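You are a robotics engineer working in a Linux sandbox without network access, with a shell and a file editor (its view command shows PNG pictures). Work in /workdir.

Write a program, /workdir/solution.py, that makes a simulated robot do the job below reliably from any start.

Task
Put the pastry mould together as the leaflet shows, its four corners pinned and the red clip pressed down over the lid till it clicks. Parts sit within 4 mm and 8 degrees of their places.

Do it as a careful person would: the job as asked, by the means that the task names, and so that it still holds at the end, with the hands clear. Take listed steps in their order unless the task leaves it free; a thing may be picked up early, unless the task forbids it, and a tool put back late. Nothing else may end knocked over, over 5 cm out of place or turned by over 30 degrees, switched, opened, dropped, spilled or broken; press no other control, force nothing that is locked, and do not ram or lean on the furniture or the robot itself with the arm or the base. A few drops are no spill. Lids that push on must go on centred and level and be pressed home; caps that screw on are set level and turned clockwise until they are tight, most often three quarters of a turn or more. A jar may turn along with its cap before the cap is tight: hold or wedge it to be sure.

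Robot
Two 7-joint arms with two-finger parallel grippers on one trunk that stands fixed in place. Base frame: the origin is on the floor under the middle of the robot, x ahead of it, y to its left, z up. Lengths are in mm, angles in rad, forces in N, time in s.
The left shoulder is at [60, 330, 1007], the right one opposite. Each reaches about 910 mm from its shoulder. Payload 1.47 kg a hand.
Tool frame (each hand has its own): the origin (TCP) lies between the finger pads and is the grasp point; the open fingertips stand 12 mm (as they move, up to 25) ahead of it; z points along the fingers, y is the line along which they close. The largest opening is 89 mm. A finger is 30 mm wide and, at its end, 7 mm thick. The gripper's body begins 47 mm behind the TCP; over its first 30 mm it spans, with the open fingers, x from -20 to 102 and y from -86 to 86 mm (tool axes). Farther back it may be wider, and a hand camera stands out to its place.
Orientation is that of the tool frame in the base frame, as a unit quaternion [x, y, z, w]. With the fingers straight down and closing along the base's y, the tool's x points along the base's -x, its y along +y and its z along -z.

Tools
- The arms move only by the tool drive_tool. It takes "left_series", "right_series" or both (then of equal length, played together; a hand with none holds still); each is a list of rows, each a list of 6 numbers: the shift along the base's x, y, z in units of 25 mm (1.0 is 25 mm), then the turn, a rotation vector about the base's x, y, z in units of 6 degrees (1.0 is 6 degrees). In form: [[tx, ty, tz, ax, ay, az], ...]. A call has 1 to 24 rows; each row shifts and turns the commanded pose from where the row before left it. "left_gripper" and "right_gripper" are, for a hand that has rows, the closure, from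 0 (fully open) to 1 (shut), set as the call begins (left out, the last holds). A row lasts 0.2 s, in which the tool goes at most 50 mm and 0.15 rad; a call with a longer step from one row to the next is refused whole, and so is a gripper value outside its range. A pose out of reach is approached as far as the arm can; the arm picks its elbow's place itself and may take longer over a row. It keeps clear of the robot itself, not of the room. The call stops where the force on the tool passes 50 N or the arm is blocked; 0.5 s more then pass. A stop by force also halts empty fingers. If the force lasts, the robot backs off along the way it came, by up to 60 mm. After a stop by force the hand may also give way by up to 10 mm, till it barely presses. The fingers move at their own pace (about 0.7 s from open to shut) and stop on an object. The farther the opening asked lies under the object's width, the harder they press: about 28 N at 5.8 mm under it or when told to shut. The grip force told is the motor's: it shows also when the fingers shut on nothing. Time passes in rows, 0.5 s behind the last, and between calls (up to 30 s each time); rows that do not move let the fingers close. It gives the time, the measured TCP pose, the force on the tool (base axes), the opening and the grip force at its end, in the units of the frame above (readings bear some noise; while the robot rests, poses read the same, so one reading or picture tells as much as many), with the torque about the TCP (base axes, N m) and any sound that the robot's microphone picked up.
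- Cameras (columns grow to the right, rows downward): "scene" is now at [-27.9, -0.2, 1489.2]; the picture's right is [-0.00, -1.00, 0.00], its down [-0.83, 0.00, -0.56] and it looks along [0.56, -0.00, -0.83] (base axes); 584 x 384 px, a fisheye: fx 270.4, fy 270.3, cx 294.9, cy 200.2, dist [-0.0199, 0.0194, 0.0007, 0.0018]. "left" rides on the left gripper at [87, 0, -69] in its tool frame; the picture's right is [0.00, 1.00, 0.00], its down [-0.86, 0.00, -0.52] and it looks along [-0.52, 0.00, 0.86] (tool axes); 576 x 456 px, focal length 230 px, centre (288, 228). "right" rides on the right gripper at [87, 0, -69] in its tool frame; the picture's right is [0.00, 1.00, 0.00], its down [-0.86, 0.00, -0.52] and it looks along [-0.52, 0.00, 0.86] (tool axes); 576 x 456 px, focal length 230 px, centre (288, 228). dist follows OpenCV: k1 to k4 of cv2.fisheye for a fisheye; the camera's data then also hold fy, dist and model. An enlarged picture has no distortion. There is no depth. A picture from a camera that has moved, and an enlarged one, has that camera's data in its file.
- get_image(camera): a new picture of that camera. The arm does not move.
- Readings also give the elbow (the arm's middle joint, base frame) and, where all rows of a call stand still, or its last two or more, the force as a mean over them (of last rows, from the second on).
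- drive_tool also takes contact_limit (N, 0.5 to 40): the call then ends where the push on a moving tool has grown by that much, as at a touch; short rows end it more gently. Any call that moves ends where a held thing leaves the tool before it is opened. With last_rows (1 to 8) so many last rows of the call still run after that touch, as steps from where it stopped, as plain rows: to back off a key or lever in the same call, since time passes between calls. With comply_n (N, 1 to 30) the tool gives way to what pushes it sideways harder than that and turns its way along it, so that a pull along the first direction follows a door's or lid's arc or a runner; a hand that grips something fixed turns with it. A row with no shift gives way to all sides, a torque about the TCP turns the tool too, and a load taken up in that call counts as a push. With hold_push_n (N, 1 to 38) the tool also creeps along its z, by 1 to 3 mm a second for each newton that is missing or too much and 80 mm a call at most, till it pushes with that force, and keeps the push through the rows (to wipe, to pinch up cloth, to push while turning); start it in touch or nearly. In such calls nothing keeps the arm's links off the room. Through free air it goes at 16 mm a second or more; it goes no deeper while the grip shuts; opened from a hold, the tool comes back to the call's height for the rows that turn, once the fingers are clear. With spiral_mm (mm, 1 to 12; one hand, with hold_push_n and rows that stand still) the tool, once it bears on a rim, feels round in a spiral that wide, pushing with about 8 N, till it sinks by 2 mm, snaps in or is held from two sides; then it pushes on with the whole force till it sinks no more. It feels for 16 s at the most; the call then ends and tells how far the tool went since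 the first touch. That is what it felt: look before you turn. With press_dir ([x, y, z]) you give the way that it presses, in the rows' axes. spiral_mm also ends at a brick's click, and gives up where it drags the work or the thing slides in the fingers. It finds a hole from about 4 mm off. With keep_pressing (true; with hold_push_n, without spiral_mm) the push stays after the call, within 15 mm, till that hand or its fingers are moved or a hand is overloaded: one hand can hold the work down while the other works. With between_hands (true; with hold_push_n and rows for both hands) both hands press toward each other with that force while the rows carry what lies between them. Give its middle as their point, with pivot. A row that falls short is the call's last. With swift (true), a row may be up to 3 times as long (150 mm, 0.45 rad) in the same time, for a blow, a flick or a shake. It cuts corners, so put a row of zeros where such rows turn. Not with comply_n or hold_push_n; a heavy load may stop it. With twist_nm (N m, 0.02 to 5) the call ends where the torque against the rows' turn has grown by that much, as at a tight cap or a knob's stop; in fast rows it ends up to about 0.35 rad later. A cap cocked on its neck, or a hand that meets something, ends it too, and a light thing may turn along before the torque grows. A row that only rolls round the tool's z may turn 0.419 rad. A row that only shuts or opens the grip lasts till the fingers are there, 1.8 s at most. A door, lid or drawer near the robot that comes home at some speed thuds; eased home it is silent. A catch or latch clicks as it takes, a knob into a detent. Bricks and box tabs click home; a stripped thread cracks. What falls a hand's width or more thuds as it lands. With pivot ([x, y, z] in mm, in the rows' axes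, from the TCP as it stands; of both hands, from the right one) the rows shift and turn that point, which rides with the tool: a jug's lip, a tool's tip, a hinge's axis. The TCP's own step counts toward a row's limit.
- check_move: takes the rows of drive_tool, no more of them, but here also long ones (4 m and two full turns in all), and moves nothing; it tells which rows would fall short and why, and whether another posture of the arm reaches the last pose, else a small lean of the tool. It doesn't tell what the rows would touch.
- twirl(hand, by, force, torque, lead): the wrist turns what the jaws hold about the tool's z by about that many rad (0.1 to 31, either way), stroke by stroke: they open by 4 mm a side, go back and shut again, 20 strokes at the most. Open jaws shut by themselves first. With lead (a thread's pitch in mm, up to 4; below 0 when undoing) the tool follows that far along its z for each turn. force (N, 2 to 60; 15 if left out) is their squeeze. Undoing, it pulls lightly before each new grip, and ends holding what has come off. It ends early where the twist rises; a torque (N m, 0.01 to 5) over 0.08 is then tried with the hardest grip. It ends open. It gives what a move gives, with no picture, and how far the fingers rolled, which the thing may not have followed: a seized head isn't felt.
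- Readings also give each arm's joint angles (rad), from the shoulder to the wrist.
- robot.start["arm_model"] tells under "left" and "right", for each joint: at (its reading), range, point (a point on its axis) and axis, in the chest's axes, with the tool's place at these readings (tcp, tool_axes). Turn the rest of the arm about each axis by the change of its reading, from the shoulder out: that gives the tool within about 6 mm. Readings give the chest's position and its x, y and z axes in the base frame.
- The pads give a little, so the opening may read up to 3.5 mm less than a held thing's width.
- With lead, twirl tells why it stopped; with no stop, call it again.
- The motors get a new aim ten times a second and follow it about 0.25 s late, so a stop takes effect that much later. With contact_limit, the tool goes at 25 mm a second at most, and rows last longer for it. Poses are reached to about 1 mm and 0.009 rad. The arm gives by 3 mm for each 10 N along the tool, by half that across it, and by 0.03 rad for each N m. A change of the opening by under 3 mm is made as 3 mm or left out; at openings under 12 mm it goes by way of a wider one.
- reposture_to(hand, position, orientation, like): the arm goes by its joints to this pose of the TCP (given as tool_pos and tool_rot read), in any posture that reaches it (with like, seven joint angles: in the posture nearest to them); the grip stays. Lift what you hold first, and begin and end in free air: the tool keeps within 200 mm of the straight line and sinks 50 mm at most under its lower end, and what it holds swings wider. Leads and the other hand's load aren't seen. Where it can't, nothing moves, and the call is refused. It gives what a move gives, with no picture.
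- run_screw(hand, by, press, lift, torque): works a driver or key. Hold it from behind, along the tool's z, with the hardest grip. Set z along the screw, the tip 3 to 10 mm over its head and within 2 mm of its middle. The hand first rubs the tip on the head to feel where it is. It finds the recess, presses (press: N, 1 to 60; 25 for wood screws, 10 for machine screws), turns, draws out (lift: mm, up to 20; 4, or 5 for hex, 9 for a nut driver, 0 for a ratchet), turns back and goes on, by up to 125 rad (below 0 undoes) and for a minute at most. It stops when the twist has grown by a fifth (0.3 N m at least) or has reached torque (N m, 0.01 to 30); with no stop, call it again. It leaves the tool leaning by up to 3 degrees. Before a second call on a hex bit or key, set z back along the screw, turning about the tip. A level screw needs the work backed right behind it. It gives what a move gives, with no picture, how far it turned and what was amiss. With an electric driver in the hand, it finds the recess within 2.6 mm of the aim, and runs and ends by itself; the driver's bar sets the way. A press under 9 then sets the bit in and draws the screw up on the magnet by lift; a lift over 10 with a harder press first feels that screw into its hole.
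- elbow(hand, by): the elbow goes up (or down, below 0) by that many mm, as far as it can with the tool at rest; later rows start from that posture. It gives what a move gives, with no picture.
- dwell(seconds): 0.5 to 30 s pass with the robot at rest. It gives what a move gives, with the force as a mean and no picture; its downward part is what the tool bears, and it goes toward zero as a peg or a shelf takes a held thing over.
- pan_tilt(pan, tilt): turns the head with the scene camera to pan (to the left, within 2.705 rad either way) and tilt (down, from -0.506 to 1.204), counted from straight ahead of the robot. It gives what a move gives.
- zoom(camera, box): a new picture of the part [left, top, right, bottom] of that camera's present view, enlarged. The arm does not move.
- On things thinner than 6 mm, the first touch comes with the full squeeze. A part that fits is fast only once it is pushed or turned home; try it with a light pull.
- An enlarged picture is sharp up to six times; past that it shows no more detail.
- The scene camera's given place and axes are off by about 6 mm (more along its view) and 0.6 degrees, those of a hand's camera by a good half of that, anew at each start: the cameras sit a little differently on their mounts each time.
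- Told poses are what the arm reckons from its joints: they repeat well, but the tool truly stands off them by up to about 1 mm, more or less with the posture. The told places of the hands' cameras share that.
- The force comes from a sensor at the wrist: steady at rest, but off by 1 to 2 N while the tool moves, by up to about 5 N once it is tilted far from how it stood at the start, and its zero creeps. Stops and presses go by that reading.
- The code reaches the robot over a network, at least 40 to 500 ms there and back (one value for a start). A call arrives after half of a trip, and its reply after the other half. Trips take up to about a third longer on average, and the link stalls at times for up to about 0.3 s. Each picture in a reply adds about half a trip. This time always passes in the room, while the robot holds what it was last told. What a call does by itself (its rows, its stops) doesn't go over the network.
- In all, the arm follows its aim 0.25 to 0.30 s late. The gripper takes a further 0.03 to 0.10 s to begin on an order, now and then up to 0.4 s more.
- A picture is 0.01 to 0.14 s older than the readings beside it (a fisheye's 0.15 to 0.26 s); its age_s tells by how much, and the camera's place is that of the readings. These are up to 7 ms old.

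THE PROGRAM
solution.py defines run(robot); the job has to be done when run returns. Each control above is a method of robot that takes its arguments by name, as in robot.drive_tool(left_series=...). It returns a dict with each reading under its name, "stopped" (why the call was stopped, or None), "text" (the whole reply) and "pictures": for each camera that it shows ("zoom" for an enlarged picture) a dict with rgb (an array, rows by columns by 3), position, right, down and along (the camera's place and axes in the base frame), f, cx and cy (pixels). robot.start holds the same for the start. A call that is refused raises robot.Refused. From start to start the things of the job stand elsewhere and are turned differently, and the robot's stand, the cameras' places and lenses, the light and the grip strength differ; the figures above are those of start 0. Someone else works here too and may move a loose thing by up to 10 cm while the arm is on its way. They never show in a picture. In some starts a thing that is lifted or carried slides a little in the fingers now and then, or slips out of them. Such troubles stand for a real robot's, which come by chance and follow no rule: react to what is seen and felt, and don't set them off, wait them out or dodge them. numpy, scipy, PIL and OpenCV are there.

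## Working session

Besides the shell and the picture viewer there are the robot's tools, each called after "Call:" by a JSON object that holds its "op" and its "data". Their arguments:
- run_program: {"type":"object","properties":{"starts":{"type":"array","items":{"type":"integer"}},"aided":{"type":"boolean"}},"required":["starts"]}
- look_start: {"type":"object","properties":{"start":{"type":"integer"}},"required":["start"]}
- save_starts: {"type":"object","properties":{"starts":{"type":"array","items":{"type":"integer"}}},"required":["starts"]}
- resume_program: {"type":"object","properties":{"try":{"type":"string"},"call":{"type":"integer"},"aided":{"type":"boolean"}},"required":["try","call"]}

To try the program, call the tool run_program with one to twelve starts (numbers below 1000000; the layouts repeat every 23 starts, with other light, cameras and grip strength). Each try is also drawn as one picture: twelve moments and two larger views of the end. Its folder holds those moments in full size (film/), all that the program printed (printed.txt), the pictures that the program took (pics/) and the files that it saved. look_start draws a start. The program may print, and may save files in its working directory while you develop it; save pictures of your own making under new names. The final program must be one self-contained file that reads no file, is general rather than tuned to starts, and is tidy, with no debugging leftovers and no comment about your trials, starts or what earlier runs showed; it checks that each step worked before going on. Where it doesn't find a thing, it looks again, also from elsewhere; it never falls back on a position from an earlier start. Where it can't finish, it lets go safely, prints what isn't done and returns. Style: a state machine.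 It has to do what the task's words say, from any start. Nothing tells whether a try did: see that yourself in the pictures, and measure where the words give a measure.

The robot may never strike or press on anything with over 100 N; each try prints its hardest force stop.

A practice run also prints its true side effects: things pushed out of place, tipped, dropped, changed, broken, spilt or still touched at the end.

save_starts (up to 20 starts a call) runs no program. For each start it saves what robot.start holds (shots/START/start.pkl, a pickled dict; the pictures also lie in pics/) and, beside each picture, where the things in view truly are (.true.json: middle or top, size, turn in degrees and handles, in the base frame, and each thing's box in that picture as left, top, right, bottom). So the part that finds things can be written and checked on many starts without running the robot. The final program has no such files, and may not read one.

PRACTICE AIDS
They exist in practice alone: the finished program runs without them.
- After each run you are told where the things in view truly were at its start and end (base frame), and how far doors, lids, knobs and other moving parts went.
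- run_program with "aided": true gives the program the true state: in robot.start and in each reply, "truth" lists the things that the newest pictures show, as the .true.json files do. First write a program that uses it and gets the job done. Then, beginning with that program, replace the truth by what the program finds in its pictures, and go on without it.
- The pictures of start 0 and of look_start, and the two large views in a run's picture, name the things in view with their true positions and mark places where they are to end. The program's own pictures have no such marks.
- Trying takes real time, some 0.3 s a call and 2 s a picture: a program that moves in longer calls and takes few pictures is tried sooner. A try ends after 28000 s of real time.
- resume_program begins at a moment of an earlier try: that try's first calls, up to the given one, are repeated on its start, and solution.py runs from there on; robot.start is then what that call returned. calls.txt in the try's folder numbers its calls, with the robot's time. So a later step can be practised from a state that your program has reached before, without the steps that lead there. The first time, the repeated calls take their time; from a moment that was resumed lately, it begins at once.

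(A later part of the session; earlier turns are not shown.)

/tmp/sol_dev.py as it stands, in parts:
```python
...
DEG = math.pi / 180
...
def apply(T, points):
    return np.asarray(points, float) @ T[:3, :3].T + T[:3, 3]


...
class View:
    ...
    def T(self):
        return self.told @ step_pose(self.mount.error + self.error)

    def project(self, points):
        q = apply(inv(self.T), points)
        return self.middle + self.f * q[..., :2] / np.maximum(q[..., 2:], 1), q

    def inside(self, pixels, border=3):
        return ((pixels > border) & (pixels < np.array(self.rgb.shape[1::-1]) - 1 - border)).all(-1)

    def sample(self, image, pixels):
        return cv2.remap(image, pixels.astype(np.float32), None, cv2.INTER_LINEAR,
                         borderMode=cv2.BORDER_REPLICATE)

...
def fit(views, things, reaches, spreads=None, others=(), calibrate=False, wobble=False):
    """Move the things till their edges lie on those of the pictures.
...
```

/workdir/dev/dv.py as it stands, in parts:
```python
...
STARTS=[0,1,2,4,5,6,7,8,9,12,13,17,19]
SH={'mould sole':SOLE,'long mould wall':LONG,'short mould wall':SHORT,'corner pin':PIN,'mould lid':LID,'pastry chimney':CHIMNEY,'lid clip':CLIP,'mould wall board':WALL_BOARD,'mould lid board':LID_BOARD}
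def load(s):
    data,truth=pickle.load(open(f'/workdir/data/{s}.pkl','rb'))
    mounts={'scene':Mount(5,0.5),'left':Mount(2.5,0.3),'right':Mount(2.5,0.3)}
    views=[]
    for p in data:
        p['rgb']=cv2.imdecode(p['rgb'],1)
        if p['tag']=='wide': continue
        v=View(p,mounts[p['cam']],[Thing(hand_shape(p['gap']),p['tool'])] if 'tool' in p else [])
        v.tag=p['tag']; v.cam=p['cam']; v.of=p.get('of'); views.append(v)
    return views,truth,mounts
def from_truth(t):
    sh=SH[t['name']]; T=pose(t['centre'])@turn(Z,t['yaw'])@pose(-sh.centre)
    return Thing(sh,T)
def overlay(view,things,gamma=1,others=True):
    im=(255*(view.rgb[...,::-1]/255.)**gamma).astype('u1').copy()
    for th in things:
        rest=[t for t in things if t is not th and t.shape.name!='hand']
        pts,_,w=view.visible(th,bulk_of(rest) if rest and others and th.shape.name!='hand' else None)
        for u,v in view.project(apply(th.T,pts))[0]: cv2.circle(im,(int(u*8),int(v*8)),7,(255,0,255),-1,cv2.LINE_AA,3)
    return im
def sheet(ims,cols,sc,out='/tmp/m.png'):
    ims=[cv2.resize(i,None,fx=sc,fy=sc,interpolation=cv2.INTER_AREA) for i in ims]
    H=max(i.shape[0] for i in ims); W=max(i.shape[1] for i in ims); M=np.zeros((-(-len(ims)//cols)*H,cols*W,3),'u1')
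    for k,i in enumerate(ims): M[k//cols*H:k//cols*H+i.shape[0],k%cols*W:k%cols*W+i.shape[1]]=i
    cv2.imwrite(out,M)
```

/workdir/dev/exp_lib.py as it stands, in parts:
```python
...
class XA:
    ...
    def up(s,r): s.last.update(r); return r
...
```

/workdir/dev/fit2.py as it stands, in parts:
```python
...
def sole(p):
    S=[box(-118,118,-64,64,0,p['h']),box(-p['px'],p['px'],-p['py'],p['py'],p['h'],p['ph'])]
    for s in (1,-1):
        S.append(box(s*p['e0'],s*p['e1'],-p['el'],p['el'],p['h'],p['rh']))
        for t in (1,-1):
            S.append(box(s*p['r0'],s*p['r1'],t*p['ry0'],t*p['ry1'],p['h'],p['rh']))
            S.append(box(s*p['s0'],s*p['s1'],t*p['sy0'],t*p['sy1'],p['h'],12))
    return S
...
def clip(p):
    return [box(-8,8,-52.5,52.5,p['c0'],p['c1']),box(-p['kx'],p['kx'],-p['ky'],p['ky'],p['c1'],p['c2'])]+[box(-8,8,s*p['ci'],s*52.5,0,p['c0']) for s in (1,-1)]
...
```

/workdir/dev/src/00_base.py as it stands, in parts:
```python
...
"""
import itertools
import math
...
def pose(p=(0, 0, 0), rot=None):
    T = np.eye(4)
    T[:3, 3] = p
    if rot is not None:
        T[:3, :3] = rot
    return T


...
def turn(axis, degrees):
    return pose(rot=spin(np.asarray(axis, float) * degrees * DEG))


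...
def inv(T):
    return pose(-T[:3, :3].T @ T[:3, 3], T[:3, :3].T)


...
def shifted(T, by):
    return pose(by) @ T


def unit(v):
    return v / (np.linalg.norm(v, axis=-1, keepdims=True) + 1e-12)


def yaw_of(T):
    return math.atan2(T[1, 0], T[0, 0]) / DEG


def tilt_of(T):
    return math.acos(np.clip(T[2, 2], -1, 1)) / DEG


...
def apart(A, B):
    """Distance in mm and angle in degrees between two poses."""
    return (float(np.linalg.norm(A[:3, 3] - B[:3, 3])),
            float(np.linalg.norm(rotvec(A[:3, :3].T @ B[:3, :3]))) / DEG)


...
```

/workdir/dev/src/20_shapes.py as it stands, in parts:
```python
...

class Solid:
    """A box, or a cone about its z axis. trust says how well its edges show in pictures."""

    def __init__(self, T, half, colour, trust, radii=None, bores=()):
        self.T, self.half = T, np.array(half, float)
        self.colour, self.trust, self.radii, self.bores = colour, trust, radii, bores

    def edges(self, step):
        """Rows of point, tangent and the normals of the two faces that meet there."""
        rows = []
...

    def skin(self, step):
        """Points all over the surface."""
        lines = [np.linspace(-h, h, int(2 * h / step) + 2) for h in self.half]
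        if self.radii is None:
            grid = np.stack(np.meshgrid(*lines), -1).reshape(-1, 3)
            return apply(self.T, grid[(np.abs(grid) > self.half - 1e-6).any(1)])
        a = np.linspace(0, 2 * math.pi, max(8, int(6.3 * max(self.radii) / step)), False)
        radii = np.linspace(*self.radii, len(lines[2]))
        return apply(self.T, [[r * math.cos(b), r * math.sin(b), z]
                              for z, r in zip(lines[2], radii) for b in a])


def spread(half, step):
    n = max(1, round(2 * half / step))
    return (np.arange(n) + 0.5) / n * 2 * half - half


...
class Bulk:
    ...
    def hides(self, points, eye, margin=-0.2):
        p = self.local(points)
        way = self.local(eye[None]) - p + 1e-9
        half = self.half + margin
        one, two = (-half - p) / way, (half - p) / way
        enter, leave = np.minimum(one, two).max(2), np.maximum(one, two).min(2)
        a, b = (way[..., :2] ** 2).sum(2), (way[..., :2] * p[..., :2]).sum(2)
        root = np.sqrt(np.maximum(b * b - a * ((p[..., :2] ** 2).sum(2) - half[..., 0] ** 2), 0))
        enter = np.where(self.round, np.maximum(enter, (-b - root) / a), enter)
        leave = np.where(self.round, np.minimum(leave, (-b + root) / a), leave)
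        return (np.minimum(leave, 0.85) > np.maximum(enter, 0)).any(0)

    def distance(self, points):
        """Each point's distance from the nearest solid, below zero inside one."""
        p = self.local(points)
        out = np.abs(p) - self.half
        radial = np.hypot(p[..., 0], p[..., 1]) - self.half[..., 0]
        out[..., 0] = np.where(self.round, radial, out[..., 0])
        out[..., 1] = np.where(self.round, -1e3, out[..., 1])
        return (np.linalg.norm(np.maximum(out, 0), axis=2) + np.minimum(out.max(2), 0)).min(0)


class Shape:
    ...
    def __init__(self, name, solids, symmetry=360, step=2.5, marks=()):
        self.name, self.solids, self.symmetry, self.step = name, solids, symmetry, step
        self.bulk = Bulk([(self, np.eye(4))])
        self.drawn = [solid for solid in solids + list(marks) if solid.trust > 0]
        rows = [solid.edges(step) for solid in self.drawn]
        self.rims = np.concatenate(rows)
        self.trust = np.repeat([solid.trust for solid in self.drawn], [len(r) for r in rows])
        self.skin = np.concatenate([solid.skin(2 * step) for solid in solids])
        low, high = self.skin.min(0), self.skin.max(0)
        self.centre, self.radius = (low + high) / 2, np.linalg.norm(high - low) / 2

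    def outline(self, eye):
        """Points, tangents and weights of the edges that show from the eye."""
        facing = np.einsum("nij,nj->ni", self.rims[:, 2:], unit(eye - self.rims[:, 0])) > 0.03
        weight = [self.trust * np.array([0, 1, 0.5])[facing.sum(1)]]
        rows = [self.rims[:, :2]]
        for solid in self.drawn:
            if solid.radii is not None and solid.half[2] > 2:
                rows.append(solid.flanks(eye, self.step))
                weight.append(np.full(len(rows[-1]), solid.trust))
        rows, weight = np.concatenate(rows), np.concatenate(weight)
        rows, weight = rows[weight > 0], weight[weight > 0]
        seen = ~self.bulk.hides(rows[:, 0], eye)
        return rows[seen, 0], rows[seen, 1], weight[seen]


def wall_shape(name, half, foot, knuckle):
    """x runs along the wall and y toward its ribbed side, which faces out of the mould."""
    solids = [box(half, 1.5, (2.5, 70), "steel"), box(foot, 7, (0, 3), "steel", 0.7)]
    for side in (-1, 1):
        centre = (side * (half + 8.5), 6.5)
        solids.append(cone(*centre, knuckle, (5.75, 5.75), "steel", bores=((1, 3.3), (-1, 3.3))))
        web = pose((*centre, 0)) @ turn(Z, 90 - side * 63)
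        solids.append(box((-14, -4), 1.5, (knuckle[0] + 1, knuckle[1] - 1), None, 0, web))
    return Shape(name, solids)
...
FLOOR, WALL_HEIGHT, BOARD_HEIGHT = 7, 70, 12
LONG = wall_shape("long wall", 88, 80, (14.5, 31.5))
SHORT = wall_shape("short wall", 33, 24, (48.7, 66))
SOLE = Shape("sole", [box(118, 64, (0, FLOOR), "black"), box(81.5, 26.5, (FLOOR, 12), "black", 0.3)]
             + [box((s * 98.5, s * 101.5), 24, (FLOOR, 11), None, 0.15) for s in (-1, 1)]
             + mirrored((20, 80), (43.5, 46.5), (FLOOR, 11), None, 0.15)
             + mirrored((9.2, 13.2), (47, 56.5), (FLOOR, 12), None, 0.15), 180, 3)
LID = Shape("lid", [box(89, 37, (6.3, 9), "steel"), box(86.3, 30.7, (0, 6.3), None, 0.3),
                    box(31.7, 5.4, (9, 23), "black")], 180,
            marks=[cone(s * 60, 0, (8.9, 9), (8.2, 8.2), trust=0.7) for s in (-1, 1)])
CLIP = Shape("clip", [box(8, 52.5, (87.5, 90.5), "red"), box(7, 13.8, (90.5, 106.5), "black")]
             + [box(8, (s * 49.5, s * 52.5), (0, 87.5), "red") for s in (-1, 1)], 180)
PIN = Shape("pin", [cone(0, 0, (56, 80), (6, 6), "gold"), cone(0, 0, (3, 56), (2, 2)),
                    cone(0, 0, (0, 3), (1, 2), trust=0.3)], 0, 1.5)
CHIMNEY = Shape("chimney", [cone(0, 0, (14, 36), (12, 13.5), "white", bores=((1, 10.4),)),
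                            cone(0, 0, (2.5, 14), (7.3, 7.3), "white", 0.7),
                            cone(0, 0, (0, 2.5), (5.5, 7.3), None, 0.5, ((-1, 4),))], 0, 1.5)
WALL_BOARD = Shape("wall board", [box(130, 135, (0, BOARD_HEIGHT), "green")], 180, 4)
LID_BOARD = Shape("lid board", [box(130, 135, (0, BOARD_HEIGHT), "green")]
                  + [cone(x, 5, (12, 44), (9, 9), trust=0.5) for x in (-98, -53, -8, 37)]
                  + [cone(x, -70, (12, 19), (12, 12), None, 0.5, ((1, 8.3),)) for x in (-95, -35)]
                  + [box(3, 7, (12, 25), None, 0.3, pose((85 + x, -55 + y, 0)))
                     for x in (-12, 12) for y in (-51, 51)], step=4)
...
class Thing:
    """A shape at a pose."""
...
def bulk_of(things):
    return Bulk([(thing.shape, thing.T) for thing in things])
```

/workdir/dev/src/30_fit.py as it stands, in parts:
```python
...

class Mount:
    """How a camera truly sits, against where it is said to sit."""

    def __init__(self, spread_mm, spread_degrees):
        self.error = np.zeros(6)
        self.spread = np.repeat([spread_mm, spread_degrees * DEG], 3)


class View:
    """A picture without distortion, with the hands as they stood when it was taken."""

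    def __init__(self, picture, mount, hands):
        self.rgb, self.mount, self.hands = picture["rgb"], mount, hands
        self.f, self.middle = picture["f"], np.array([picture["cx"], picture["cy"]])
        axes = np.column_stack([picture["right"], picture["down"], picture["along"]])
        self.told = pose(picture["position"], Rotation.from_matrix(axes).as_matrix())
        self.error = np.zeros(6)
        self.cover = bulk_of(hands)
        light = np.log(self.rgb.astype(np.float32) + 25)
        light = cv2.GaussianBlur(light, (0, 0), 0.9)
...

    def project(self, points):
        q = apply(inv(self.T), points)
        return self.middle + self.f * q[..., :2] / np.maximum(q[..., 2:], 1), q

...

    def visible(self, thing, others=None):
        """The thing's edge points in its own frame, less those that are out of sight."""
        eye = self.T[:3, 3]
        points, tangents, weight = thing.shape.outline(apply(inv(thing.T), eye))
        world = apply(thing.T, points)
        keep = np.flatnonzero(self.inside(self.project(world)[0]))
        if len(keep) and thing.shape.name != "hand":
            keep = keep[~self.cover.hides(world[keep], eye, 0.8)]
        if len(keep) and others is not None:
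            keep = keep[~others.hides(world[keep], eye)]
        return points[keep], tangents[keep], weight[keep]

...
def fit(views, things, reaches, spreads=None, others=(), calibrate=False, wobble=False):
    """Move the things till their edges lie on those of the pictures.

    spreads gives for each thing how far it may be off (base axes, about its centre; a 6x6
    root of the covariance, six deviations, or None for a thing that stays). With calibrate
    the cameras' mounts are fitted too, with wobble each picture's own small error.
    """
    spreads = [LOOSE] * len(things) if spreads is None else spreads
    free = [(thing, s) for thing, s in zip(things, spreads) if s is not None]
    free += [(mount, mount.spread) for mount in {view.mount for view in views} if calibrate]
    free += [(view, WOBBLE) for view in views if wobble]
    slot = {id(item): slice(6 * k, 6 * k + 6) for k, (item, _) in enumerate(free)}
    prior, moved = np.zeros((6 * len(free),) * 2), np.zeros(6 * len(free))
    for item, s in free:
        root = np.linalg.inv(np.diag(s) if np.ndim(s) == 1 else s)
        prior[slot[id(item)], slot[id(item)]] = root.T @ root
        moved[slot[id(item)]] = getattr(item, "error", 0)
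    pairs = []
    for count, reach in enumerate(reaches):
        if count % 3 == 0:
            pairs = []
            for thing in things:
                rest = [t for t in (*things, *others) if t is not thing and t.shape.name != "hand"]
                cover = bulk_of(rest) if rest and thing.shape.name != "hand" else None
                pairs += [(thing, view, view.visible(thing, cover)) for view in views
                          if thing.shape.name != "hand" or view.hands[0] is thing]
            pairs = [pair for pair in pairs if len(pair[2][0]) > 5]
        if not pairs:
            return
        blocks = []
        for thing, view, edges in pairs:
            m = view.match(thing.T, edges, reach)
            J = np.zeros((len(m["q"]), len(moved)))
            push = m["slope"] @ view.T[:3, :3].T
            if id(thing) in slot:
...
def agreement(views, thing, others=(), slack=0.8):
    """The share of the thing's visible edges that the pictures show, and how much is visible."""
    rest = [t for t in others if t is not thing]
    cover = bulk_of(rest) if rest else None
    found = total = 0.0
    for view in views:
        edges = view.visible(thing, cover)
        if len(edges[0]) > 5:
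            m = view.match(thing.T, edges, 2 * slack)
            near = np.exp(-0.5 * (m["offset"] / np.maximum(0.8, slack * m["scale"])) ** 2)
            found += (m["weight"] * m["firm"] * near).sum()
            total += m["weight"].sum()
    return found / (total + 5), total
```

View /tmp/m.png

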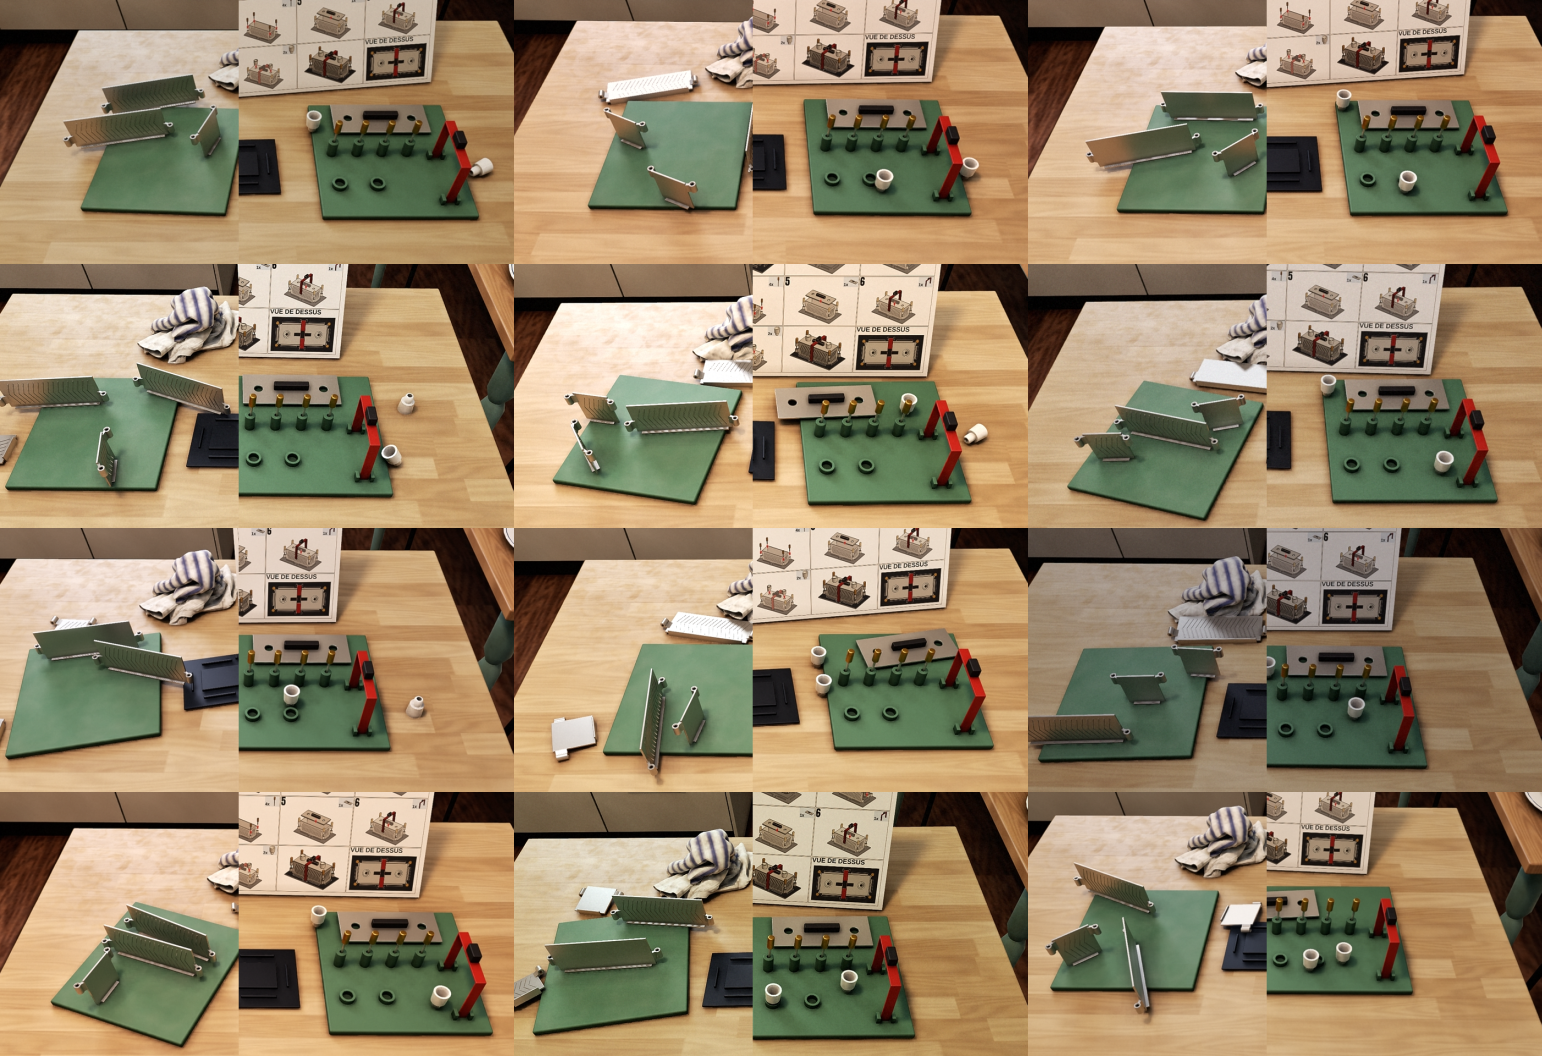

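```bash
cd /workdir; python3 - <<'E'
p='dev/src/20_shapes.py'; s=open(p).read()
s=s.replace("return (np.minimum(leave, 0.85) > np.maximum(enter, 0)).any(0)","return ((leave < 1) & (leave > np.maximum(enter, 0))).any(0)")
open(p,'w').write(s)
E
cat > /tmp/a.py <<'E'
exec(open('/workdir/dev/dv.py').read())
ims=[]
for s in (8,5):
    views,truth,mounts=load(s)
    t=[t for t in truth if t['name']=='mould sole'][0]; sole=from_truth(t)
    vs=[v for v in views if v.cam=='left' and v.tag in('close mould sole','survey')]
    fit(vs,[sole],[6,6,4,3,2,2,1.5,1.5,1.5],[np.array([20,20,0.05,1e-4,1e-4,0.2])],calibrate=True)
    print(mounts['left'].error[:3],mounts['left'].error[3:]/DEG,sole.centre,t['centre'])
    v=[v for v in views if v.tag=='fingers'][0]
    ims.append(overlay(v,v.hands,0.45))
sheet(ims,2,1.3)
E
python3 /tmp/a.py | cut -c1-220
```

```text
[-2.86  3.42 -4.44] [-0.2   0.24 -0.12] [637.68   8.67 746.  ] [638.0, 9.0, 746.0]
[0.14 1.93 6.13] [ 0.33 -0.09  0.22] [591.08  51.07 746.  ] [592.0, 50.0, 746.0]
```

View /tmp/m.png

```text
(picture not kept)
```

```bash
cd /workdir; cat > /tmp/a.py <<'E'
exec(open('/workdir/dev/dv.py').read())
# colour statistics relative to the table's wood
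rows={}
for s in STARTS:
    views,truth,mounts=load(s)
    things=[from_truth(t) for t in truth if t['name'] in SH and t['tilt']<3]
    for v in views:
        if v.tag not in('scene','survey'): continue
        L=np.log(v.rgb.astype('f4')+10)
        g=np.stack(np.meshgrid(np.arange(400,900,10.),np.arange(-450,650,10.),[740.]),-1).reshape(-1,3)
        px=v.project(g)[0]; px=px[v.inside(px)]
        c=v.sample(L,px[None])[0]
        w=c[(c[:,0]-c[:,2]>0.25)&(c[:,0]>4.5)]
        if len(w)<30: continue
        wood=np.median(w,0)
        def add(k,pts):
            px=v.project(pts)[0]; px=px[v.inside(px)&(px[:,1]<(430 if v.cam!='scene' else 600))]
            if len(px): 
                c=np.median(v.sample(L,px[None])[0],0)-wood
                rows.setdefault(k,[]).append([c.mean(),c[0]-c[1],c[2]-c[1]])
        rows.setdefault('wood abs',[]).append([wood.mean(),wood[0]-wood[1],wood[2]-wood[1]])
        for th in things:
            n=th.shape.name
            if n=='sole': add(n,apply(th.T,[[x,0,12] for x in range(-70,71,20)]))
            if n=='lid': add('handle',apply(th.T,[[x,0,23] for x in range(-20,21,10)])); add('lid',apply(th.T,[[x,20,9] for x in range(-70,71,20)]))
            if n=='lid board': add('board',apply(th.T,[[x,-110,12] for x in range(-100,40,20)]))
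            if n=='chimney': add(n,apply(th.T,[[0,0,z] for z in (20,25,30,34)]))
            if n=='pin': add(n,apply(th.T,[[0,0,z] for z in (62,68,74)]))
            if n=='clip': add(n,apply(th.T,[[0,y,89] for y in (-45,-35,35,45)]))
for k,r in rows.items():
    r=np.array(r); print(k,len(r)); print('   ',np.percentile(r,[2,15,50,85,98],axis=0).T.round(2).tolist())
E
python3 /tmp/a.py | cut -c1-220
```

```text
wood abs 169
    [[4.91, 5.06, 5.15, 5.24, 5.3], [0.14, 0.16, 0.18, 0.23, 0.26], [-0.39, -0.35, -0.31, -0.27, -0.22]]
sole 105
    [[-1.5, -1.37, -1.13, -0.79, -0.67], [-0.24, -0.18, -0.14, -0.1, -0.07], [0.3, 0.33, 0.38, 0.42, 0.45]]
chimney 98
    [[-1.85, -0.94, -0.5, -0.09, 0.18], [-0.47, -0.19, -0.1, -0.04, 0.03], [-0.01, 0.11, 0.18, 0.23, 0.28]]
pin 258
    [[-1.87, -1.44, -0.61, 0.02, 0.39], [-0.48, -0.21, -0.04, 0.15, 0.3], [-1.19, -0.89, -0.46, 0.06, 0.21]]
handle 60
    [[-2.53, -1.54, -1.17, -0.48, -0.05], [-0.41, -0.1, -0.07, -0.03, 0.03], [0.03, 0.19, 0.24, 0.29, 0.31]]
lid 58
    [[-1.92, -0.19, -0.05, 0.4, 0.57], [-0.24, -0.19, -0.11, -0.07, 0.03], [-0.07, 0.16, 0.22, 0.3, 0.33]]
clip 51
    [[-1.27, -0.97, -0.67, -0.11, -0.04], [-0.39, 0.37, 0.9, 1.22, 1.3], [-0.04, 0.03, 0.14, 0.21, 0.25]]
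board 59
    [[-0.64, -0.52, -0.42, -0.31, -0.21], [-0.52, -0.49, -0.44, -0.41, -0.38], [-0.01, -0.0, 0.03, 0.07, 0.09]]
```

```bash
cd /workdir; python3 - <<'E'
p='dev/src/20_shapes.py'; s=open(p).read()
s=s.replace('''    def skin(self, step):''','''    def faces(self, step):
        """Rows of point and normal, well inside the faces."""
        rows = []
        if self.radii is None:
            for a, s in itertools.product(range(3), (-1, 1)):
                out, one, two = s * np.eye(3)[a], np.eye(3)[a - 1], np.eye(3)[a - 2]
                wide = step * max(1, min(self.half[a - 1], self.half[a - 2]) / 8) ** 0.7
                rows += [[out * self.half + u * one + v * two, out]
                         for u in spread(self.half[a - 1], wide) for v in spread(self.half[a - 2], wide)]
        else:
            for a in np.linspace(0, 2 * math.pi, max(8, int(6.3 * self.radii[0] / step)), False):
                out = np.array([math.cos(a), math.sin(a), 0])
                rows += [[out * np.mean(self.radii) + z * Z, out] for z in spread(self.half[2], step)]
                rows += [[out * (r - 1.3) + end * self.half * Z, end * Z]
                         for end, r in zip((-1, 1), self.radii)]
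        rows = np.array(rows) @ self.T[:3, :3].T
        rows[:, 0] += self.T[:3, 3]
        return rows

    def skin(self, step):''')
s=s.replace('''        low, high = self.skin.min(0), self.skin.max(0)
''','''        painted = [solid for solid in solids if solid.colour]
        rows = [solid.faces(2 * step) for solid in painted]
        self.faces = np.concatenate(rows)
        self.paint = np.repeat([COLOURS.index(solid.colour) for solid in painted],
                               [len(r) for r in rows])
        low, high = self.skin.min(0), self.skin.max(0)
''')
s=s.replace('''        return rows[seen, 0], rows[seen, 1], weight[seen]

''','''        return rows[seen, 0], rows[seen, 1], weight[seen]

    def patches(self, eye, up):
        """Points and colours of the faces that show from the eye; steel mirrors unless it faces up."""
        points, normals = self.faces[:, 0], self.faces[:, 1]
        keep = (normals * unit(eye - points)).sum(1) > 0.4
        keep &= (self.paint != COLOURS.index("steel")) | (normals @ up > 0.7)
        keep[keep] = ~self.bulk.hides(points[keep], eye)
        return points[keep], self.paint[keep]

''')
s=s.replace('''class Solid:
''','''COLOURS = ("wood", "green", "red", "gold", "black", "steel", "white")


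class Solid:
''')
s=s.replace("np.einsum(\"nij,nj->ni\"","np.einsum(\"nij,nj->ni\"")
open(p,'w').write(s)

p='dev/src/30_fit.py'; s=open(p).read()
s=s.replace('''        self.spread = np.repeat([spread_mm, spread_degrees * DEG], 3)
''','''        self.spread = np.repeat([spread_mm, spread_degrees * DEG], 3)
        self.wood = None

    def balance(self, views, table):
        """Take the worktop's colour in these pictures as this camera's reference."""
        grid = np.stack(np.meshgrid(np.arange(350, 850, 10), np.arange(-450, 650, 10), table), -1)
        tones = []
        for view in views:
            pixels = view.project(grid.reshape(-1, 3))[0]
            tones.append(view.sample(view.tone, pixels[None])[0][view.inside(pixels)])
        tones = np.concatenate(tones)
        warm = tones[(tones[:, 1] > 0.03) & (tones[:, 2] < -0.12)]
        self.wood = np.median(warm[warm[:, 0] > np.percentile(warm[:, 0], 80) - 0.5], 0)
''')
s=s.replace('''    def project(self, points):''','''    @functools.cached_property
    def tone(self):
        """Brightness, redness and blueness on a logarithmic scale."""
        light = np.log(cv2.GaussianBlur(self.rgb, (0, 0), 1).astype(np.float32) + 10)
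        return light @ np.float32([[1 / 3, 1, 0], [1 / 3, -1, -1], [1 / 3, 0, 1]])

    @functools.cached_property
    def colours(self):
        """How well each pixel goes with each of COLOURS, from 0 to 255."""
        bright, red, blue = np.moveaxis(self.tone - self.mount.wood, 2, 0)
        grey = ramp(blue, 0.04, 0.14) * ramp(red, -0.4, -0.3) * ramp(red, 0.25, 0.12)
        maps = [ramp(np.abs(red), 0.2, 0.12) * ramp(np.abs(blue), 0.22, 0.14) * ramp(bright, -0.9, -0.6),
                ramp(red, -0.22, -0.33), ramp(red, 0.3, 0.5), ramp(blue, -0.12, -0.3),
                grey * ramp(bright, -0.25, -0.65), grey * ramp(bright, -0.9, -0.6),
                grey * ramp(bright, -0.8, -0.45)]
        return (255 * np.dstack(maps)).astype(np.uint8)

    def project(self, points):''')
s=s.replace('''class Mount:''','''def ramp(value, none, full):
    return np.clip((value - none) / (full - none), 0, 1)


class Mount:''')
s+='''def colouring(views, thing, others=()):
    """The mean share, over the thing's colours, of its visible faces that look as they should."""
    rest = [t for t in others if t is not thing]
    cover = bulk_of(rest) if rest else None
    found, total = np.zeros((2, len(COLOURS)))
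    for view in views:
        eye = view.T[:3, 3]
        points, paint = thing.shape.patches(apply(inv(thing.T), eye), thing.T[2, :3])
        world = apply(thing.T, points)
        pixels = view.project(world)[0]
        keep = view.inside(pixels) & ~view.cover.hides(world, eye, 0.8)
        if cover is not None:
            keep &= ~cover.hides(world, eye)
        columns, rows = np.rint(pixels[keep]).astype(int).T
        np.add.at(found, paint[keep], view.colours[rows, columns, paint[keep]] / 255)
        np.add.at(total, paint[keep], 1)
    weight = np.minimum(total, 10)
    return (weight @ (found / np.maximum(total, 1)) + 0.5) / (weight.sum() + 1)


'''
s=s.replace('''            if calibrate]''','''            if calibrate]''')
s=s.replace("if len(keep) and thing.shape.name != \"hand\":","if len(keep):")
s=s.replace('''                rest = [t for t in (*things, *others) if t is not thing and t.shape.name != "hand"]
                cover = bulk_of(rest) if rest and thing.shape.name != "hand" else None
                pairs += [(thing, view, view.visible(thing, cover)) for view in views
                          if thing.shape.name != "hand" or view.hands[0] is thing]
''','''                cover = cover_for(thing, (*things, *others))
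                pairs += [(thing, view, view.visible(thing, cover)) for view in views
                          if view.shows(thing)]
''')
s=s.replace('''    rest = [t for t in others if t is not thing]
    cover = bulk_of(rest) if rest else None
    found = total = 0.0
    for view in views:
''','''    cover = cover_for(thing, others)
    found = total = 0.0
    for view in (view for view in views if view.shows(thing)):
''')
s=s.replace('''    rest = [t for t in others if t is not thing]
    cover = bulk_of(rest) if rest else None
    found, total = np.zeros((2, len(COLOURS)))
    for view in views:
''','''    cover = cover_for(thing, others)
    found, total = np.zeros((2, len(COLOURS)))
    for view in (view for view in views if view.shows(thing)):
''')
s=s.replace('''        keep = view.inside(pixels) & ~view.cover.hides(world, eye, 0.8)
        if cover is not None:
            keep &= ~cover.hides(world, eye)
''','''        keep = view.inside(pixels) & ~view.cover.hides(world, eye, 0.8) & ~cover.hides(world, eye)
''')
s=s.replace('''    def visible(self, thing, others=None):
        """The thing's edge points in its own frame, less those that are out of sight."""''','''    def shows(self, thing):
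        pixel, q = self.project(thing.centre)
        return q[2] > 10 and self.inside(pixel, -self.f * thing.shape.radius / q[2])

    def visible(self, thing, others):
        """The thing's edge points in its own frame, less those that are out of sight."""''')
s=s.replace('''        if len(keep):
            keep = keep[~self.cover.hides(world[keep], eye, 0.8)]
        if len(keep) and others is not None:
            keep = keep[~others.hides(world[keep], eye)]
''','''        keep = keep[~(self.cover.hides(world[keep], eye, 0.8) | others.hides(world[keep], eye))]
''')
s=s.replace('''LOOSE = ''','''def cover_for(thing, others):
    """The other things that stand near enough to hide a part of this one."""
    return bulk_of([other for other in others if other is not thing
                    and np.linalg.norm(other.centre - thing.centre)
                    < other.shape.radius + thing.shape.radius + 60])


LOOSE = ''')
open(p,'w').write(s)
p='dev/src/00_base.py'; s=open(p).read()
s=s.replace("import itertools","import functools\nimport itertools")
open(p,'w').write(s)
p='dev/dv.py'; s=open(p).read()
s=s.replace("    return views,truth,mounts","    for m in mounts.values(): m.balance([v for v in views if v.mount is m and v.tag in('scene','survey')],740)\n    return views,truth,mounts")
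s=s.replace("view.visible(th,bulk_of(rest) if rest and others and th.shape.name!='hand' else None)","view.visible(th,bulk_of(rest if others else []))")
open(p,'w').write(s)
E
cat > dev/src/40_search.py <<'E'
# ---------------------------------------------------------------- searching the worktop

CELL, LEVEL, BINS, RIM = 2.5, 4.0, 12, 90


def evidence(view, table):
    """Pictures of how firmly an edge of each level direction, or each colour, shows near a pixel."""
    gx, gy = view.slopes
    xx, xy, yy = (gx * gx).sum(2), (gx * gy).sum(2), (gy * gy).sum(2)
    power = np.hypot(xx - yy, 2 * xy)
    angle = 0.5 * np.arctan2(2 * xy, xx - yy)
    nx, ny = np.cos(angle), np.sin(angle)
    v, u = np.indices(angle.shape, np.float32)
    ridge = np.ones(angle.shape, bool)
    for side in (-1, 1):
        ridge &= power >= view.sample(power, np.dstack([u + side * nx, v + side * ny]))
    T = view.T
    slant = -(nx * (u - view.middle[0]) + ny * (v - view.middle[1])) / view.f
    normal = np.dstack([nx, ny, slant]) @ T[:3, :3].T
    heading = np.arctan2(normal[..., 0], -normal[..., 1]) / math.pi * BINS
    firm = ridge * power / (power + 0.04 ** 2)
    scale = view.f * max(-T[2, 2], 0.5) / (T[2, 3] - table - 30)
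    disc = cv2.getStructuringElement(cv2.MORPH_ELLIPSE, (2 * round(2.2 * scale) + 1,) * 2)
    maps = []
    for b in range(BINS):
        off = np.abs((heading - b + BINS / 2) % BINS - BINS / 2)
        near = cv2.dilate((255 * firm * ramp(off, 1.5, 0.7)).astype(np.uint8), disc)
        clutter = cv2.blur(near, (round(24 * scale),) * 2)
        maps.append(cv2.subtract(near, clutter // 3 * 2))
    maps += [cv2.dilate(np.ascontiguousarray(view.colours[..., k]), disc) for k in range(len(COLOURS))]
    clear = np.full(angle.shape, 255, np.uint8)
    for hand in view.hands:
        for solid in hand.shape.solids:
            pixels, q = view.project(apply(hand.T, solid.skin(100)))
            if q[:, 2].min() > 5:
                cv2.fillConvexPoly(clear, cv2.convexHull(pixels.astype(np.int32)), 0)
    clear = cv2.erode(clear, disc)
    maps = np.dstack(maps + [clear]) & clear[..., None]
    return [np.ascontiguousarray(maps[..., k:k + 4]) for k in range(0, maps.shape[2], 4)]


class Relief:
    """What several pictures agree on, over a piece of the worktop, level by level."""

    def __init__(self, views, table, low, high):
        self.views, self.table, self.low = views, table, np.array(low, float)
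        self.size = np.ceil((np.array(high) - low) / CELL).astype(int)
        self.maps = [evidence(view, table) for view in views]
        self.levels = {}

    def level(self, k):
        if k not in self.levels:
            nx, ny = self.size + 2 * RIM
            total = np.zeros((5, nx, ny, 4), np.uint16)
            for view, maps in zip(self.views, self.maps):
                into = inv(view.T)
                corner = apply(into, (*(self.low - RIM * CELL), self.table + k * LEVEL))
                lens = np.array([[view.f, 0, view.middle[0]], [0, view.f, view.middle[1]], [0, 0, 1]])
                H = lens @ np.column_stack([into[:3, 1] * CELL, into[:3, 0] * CELL, corner])
                for part, image in zip(total, maps):
                    part += cv2.warpPerspective(image, H, (ny, nx),
                                                flags=cv2.WARP_INVERSE_MAP | cv2.INTER_NEAREST)
            total = np.moveaxis(total, 3, 1).reshape(20, nx, ny)
            self.levels[k] = (total[:-1] * (255 / (total[-1] + np.float32(90)))).astype(np.uint8)
        return self.levels[k]

    def search(self, shape, rest, count):
        """The likeliest poses of the shape when it rests so, each with a score from 0 to 1."""
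        points, headings, paints = features(shape, rest)
        levels = [self.level(k) for k in np.rint(points[:, 2] / LEVEL).astype(int)]
        span = (shape.symmetry or 1) if abs(rest[2, 2]) > 0.99 else 360
        reach = np.hypot(points[:, 0], points[:, 1]).max()
        yaws = np.linspace(0, span, math.ceil(span / min(15, 4.5 / reach / DEG)), False)
        nx, ny = self.size
        best, best_yaw = np.zeros((nx, ny), np.uint16), np.zeros((nx, ny), np.float32)
        for yaw in yaws:
            cells = np.rint(apply(turn(Z, yaw), points)[:, :2] / CELL).astype(int) + RIM
            channels = np.where(paints < 0, np.rint((headings + yaw) / 180 * BINS) % BINS, BINS + paints)
            score = np.zeros((nx, ny), np.uint16)
            for level, channel, (i, j) in zip(levels, channels.astype(int), cells):
                score += level[channel, i:i + nx, j:j + ny]
            best_yaw[score > best] = yaw
            np.maximum(best, score, out=best)
        found, clear = [], round(min(22, 0.8 * reach) / CELL)
        for _ in range(count):
            i, j = np.unravel_index(best.argmax(), best.shape)
            place = pose((*(self.low + CELL * np.array([i, j])), self.table))
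            found.append((best[i, j] / 255 / len(points), place @ turn(Z, best_yaw[i, j]) @ rest))
            best[max(i - clear, 0):i + clear + 1, max(j - clear, 0):j + clear + 1] = 0
        return found


def features(shape, rest):
    """Level edges and coloured faces of a resting shape that show from above."""
    edges, faces = [], []
    for eye in ((0, 0, 400), (150, 0, 400), (-150, 0, 400), (0, 150, 400), (0, -150, 400)):
        points, tangents, weight = shape.outline(apply(inv(rest), eye))
        tangents = tangents @ rest[:3, :3].T
        edges.append(np.column_stack([apply(rest, points), np.arctan2(tangents[:, 1], tangents[:, 0]) / DEG,
                                      -np.ones(len(points)), weight * (np.abs(tangents[:, 2]) < 0.35)]))
        points, paints = shape.patches(apply(inv(rest), eye), rest[2, :3])
        faces.append(np.column_stack([apply(rest, points), np.zeros(len(points)), paints,
                                      1 / np.bincount(paints, minlength=1)[paints]]))
    rows = []
    for part, count in ((np.concatenate(edges), 90), (np.concatenate(faces), 30)):
        steps = np.cumsum(part[:, 5])
        rows.append(part[np.searchsorted(steps, (np.arange(count) + 0.5) / count * steps[-1])])
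    rows = np.concatenate(rows)
    return rows[:, :3], rows[:, 3], rows[:, 4]


def resting(shape, degrees, height=0, axis=X):
    """The shape tipped by so much, its middle over the origin and its lowest point at that height."""
    T = turn(axis, degrees) @ pose(-shape.centre)
    return shifted(T, Z * (height - apply(T, shape.skin)[:, 2].min()))


def rests(shape):
    tips = {LONG: (0, 92, -90), SHORT: (0, 93, -86), CHIMNEY: (0, 40, 86, 180), PIN: (0, 86)}
    if shape in (SOLE, WALL_BOARD, LID_BOARD):
        return [resting(shape, 0)]
    return [resting(shape, tip, height) for tip in tips.get(shape, (0,)) for height in (0, BOARD_HEIGHT)]


def twins(shape, T):
    """The pose, and those that look much like it."""
    if shape not in (LONG, SHORT):
        return [T]
    flips = [np.eye(4), turn(Z, 180)]
    return [T @ flip for flip in flips]


SETTLE = (5, 4, 3, 2.5, 2, 1.5)
RESTING = np.array([8, 8, 4, 6 * DEG, 6 * DEG, 8 * DEG])


def merit(views, thing, others=()):
    share, amount = agreement(views, thing, others)
    return share * (0.35 + 0.65 * colouring(views, thing, others)) * min(1, amount / 40)


def overlap(thing, others):
    """How deep the thing would stick in the others."""
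    return -float(cover_for(thing, others).distance(thing.skin).min())


def find(relief, shape, count, known):
    """Up to count things of this shape that the pictures bear out, the best first."""
    guesses = sorted((guess for rest in rests(shape) for guess in relief.search(shape, rest, count + 3)),
                     key=lambda guess: -guess[0])
    tried = []
    for score, T in guesses[:6 * count + 4]:
        for twin in twins(shape, T):
            thing = Thing(shape, twin)
            if overlap(thing, known) < 7:
                fit(relief.views, [thing], SETTLE, [RESTING], known)
                tried.append((merit(relief.views, thing, known), score, thing))
    tried.sort(key=lambda entry: -entry[0])
    return tried


E
python3 - <<'E'
p='/workdir/dev/src/20_shapes.py'; s=open(p).read()
s=s.replace("+ np.minimum(out.max(2), 0)).min(0)","+ np.minimum(out.max(2), 0)).min(0, initial=1e3)")
open(p,'w').write(s)
E
cat > /tmp/det1.py <<'E'
exec(open('/workdir/dev/dv.py').read())
cv2.setNumThreads(1)
FLAT=np.array([20,20,0.05,1e-4,1e-4,0.2])
for s in map(int,sys.argv[1:]):
    views,truth,mounts=load(s)
    vs=[v for v in views if v.tag in('scene','survey')]
    t0=time.time()
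    rel=Relief(vs,740,(330,-520),(930,700)); t1=time.time()
    known=[]
    for sh in (SOLE,LID_BOARD):
        sc,T=rel.search(sh,rests(sh)[0],1)[0]; known.append(Thing(sh,T))
    for sc,T in rel.search(WALL_BOARD,rests(WALL_BOARD)[0],6):
        if np.linalg.norm(T[:2,3]-known[1].T[:2,3])>250: known.append(Thing(WALL_BOARD,T)); break
    fit(vs,known,[10,8,6,4,3,2,2,1.5,1.5],[FLAT]*3,calibrate=True)
    t2=time.time()
    def near(th):
        c=[(np.linalg.norm(th.centre-t['centre']),t) for t in truth if SH.get(t['name']) is th.shape]
        d,t=min(c,key=lambda e:e[0]); return 'd %.1f tilt %.0f/%d yaw %.0f/%d'%(d,tilt_of(th.T),t['tilt'],yaw_of(th.T),t['yaw'])
    print('START',s,'%.1f %.1f'%(t1-t0,t2-t1),[near(k) for k in known])
    rel=Relief(vs,740,(330,-520),(930,700))
    for sh,n in ((LID,1),(CLIP,1),(LONG,2),(SHORT,2),(PIN,4),(CHIMNEY,2)):
        t0=time.time(); tried=find(rel,sh,n,known); got=[]
        for m,sc,th in tried:
            if overlap(th,got)<0 and all(np.linalg.norm(th.centre-g.centre)>15 for g in got):
                got.append(th); print('  ',sh.name,'m %.2f sc %.2f'%(m,sc),near(th),'| alt',' '.join('%.2f'%m2 for m2,_,t2 in tried if np.linalg.norm(t2.centre-th.centre)<15 and apart(t2.T,th.T)[1]>25)[:14] if len(got)<=n else '(extra) %.1fs'%(time.time()-t0))
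                if len(got)>n: break
        known+=got[:n]
E
python3 /tmp/det1.py 8
```

```text
START 8 1.4 1.8 ['d 0.6 tilt 0/0 yaw 93/-87', 'd 0.8 tilt 0/0 yaw -90/-90', 'd 0.5 tilt 0/0 yaw 89/-91']
   lid m 0.54 sc 0.60 d 11.0 tilt 2/0 yaw 102/101 | alt 
   lid m 0.20 sc 0.37 d 608.8 tilt 4/0 yaw 78/101 | alt (extra) 0.9s
   clip m 0.53 sc 0.54 d 9.9 tilt 2/0 yaw 90/-90 | alt 
   clip m 0.17 sc 0.34 d 536.9 tilt 5/0 yaw 178/-90 | alt (extra) 1.3s
   long wall m 0.54 sc 0.54 d 2.1 tilt 0/0 yaw -173/-173 | alt 0.40
   long wall m 0.42 sc 0.49 d 2.1 tilt 92/92 yaw 78/78 | alt 0.38 0.34 0.21
   long wall m 0.30 sc 0.44 d 322.1 tilt 86/92 yaw -171/78 | alt (extra) 3.8s
   short wall m 0.55 sc 0.62 d 2.1 tilt 84/84 yaw 21/21 | alt 0.46 0.46 0.46
   short wall m 0.44 sc 0.53 d 2.1 tilt 0/0 yaw -11/-11 | alt 0.29 0.16
   short wall m 0.25 sc 0.44 d 550.0 tilt 4/0 yaw -4/-11 | alt (extra) 2.6s
   pin m 0.26 sc 0.35 d 350.8 tilt 92/2 yaw 89/-90 | alt 0.12
   pin m 0.23 sc 0.36 d 355.0 tilt 92/2 yaw -92/-90 | alt 
   pin m 0.22 sc 0.41 d 9.3 tilt 2/2 yaw 0/-90 | alt 
   pin m 0.20 sc 0.37 d 55.4 tilt 90/2 yaw -169/-90 | alt 
   pin m 0.18 sc 0.32 d 12.1 tilt 4/2 yaw 0/-90 | alt (extra) 1.3s
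   chimney m 0.43 sc 0.55 d 2.4 tilt 0/0 yaw -0/-73 | alt 0.27 0.26 0.25
   chimney m 0.31 sc 0.55 d 5.1 tilt 172/0 yaw 1/116 | alt 0.22
   chimney m 0.28 sc 0.49 d 389.1 tilt 46/0 yaw -180/116 | alt (extra) 1.1s
```

```bash
cd /workdir; cat >> /tmp/det1.py <<'E'
    if len(sys.argv)==2:
        for k,m in mounts.items(): print(k,m.error[:3],m.error[3:]/DEG)
        for k in known: print(k.shape.name,k.centre)
        sheet([overlay(v,known) for v in vs if v.cam=='right']+[overlay(vs[2],known)[100:556]],3,0.9)
E
python3 /tmp/det1.py 8 | tail -20
```

```text
   chimney m 0.31 sc 0.55 d 5.1 tilt 172/0 yaw 1/116 | alt 0.22
   chimney m 0.28 sc 0.49 d 389.1 tilt 46/0 yaw -180/116 | alt (extra) 1.1s
scene [ 3.81 -3.11  2.83] [0.09 0.34 0.33]
left [-3.54  3.47 -4.57] [-0.07  0.18  0.05]
right [ 2.54  0.1  -8.44] [ 0.02 -0.14  0.27]
sole [638.15   8.42 745.99]
lid board [ 659.5  -295.67  762.  ]
wall board [643.69 279.4  746.  ]
lid [ 746.89 -326.01  752.04]
clip [ 605.67 -382.45  795.39]
long wall [554.37 322.72 788.89]
long wall [834.48 277.14 749.66]
short wall [552.84 473.23 749.66]
short wall [554.91 258.9  788.85]
pin [704.92 149.26 744.42]
pin [610.16 151.42 744.15]
pin [ 655.76 -330.45  791.18]
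pin [ 704.01 -318.24  754.79]
chimney [ 650.54 -157.41  760.32]
chimney [ 720.14 -156.08  762.95]
```

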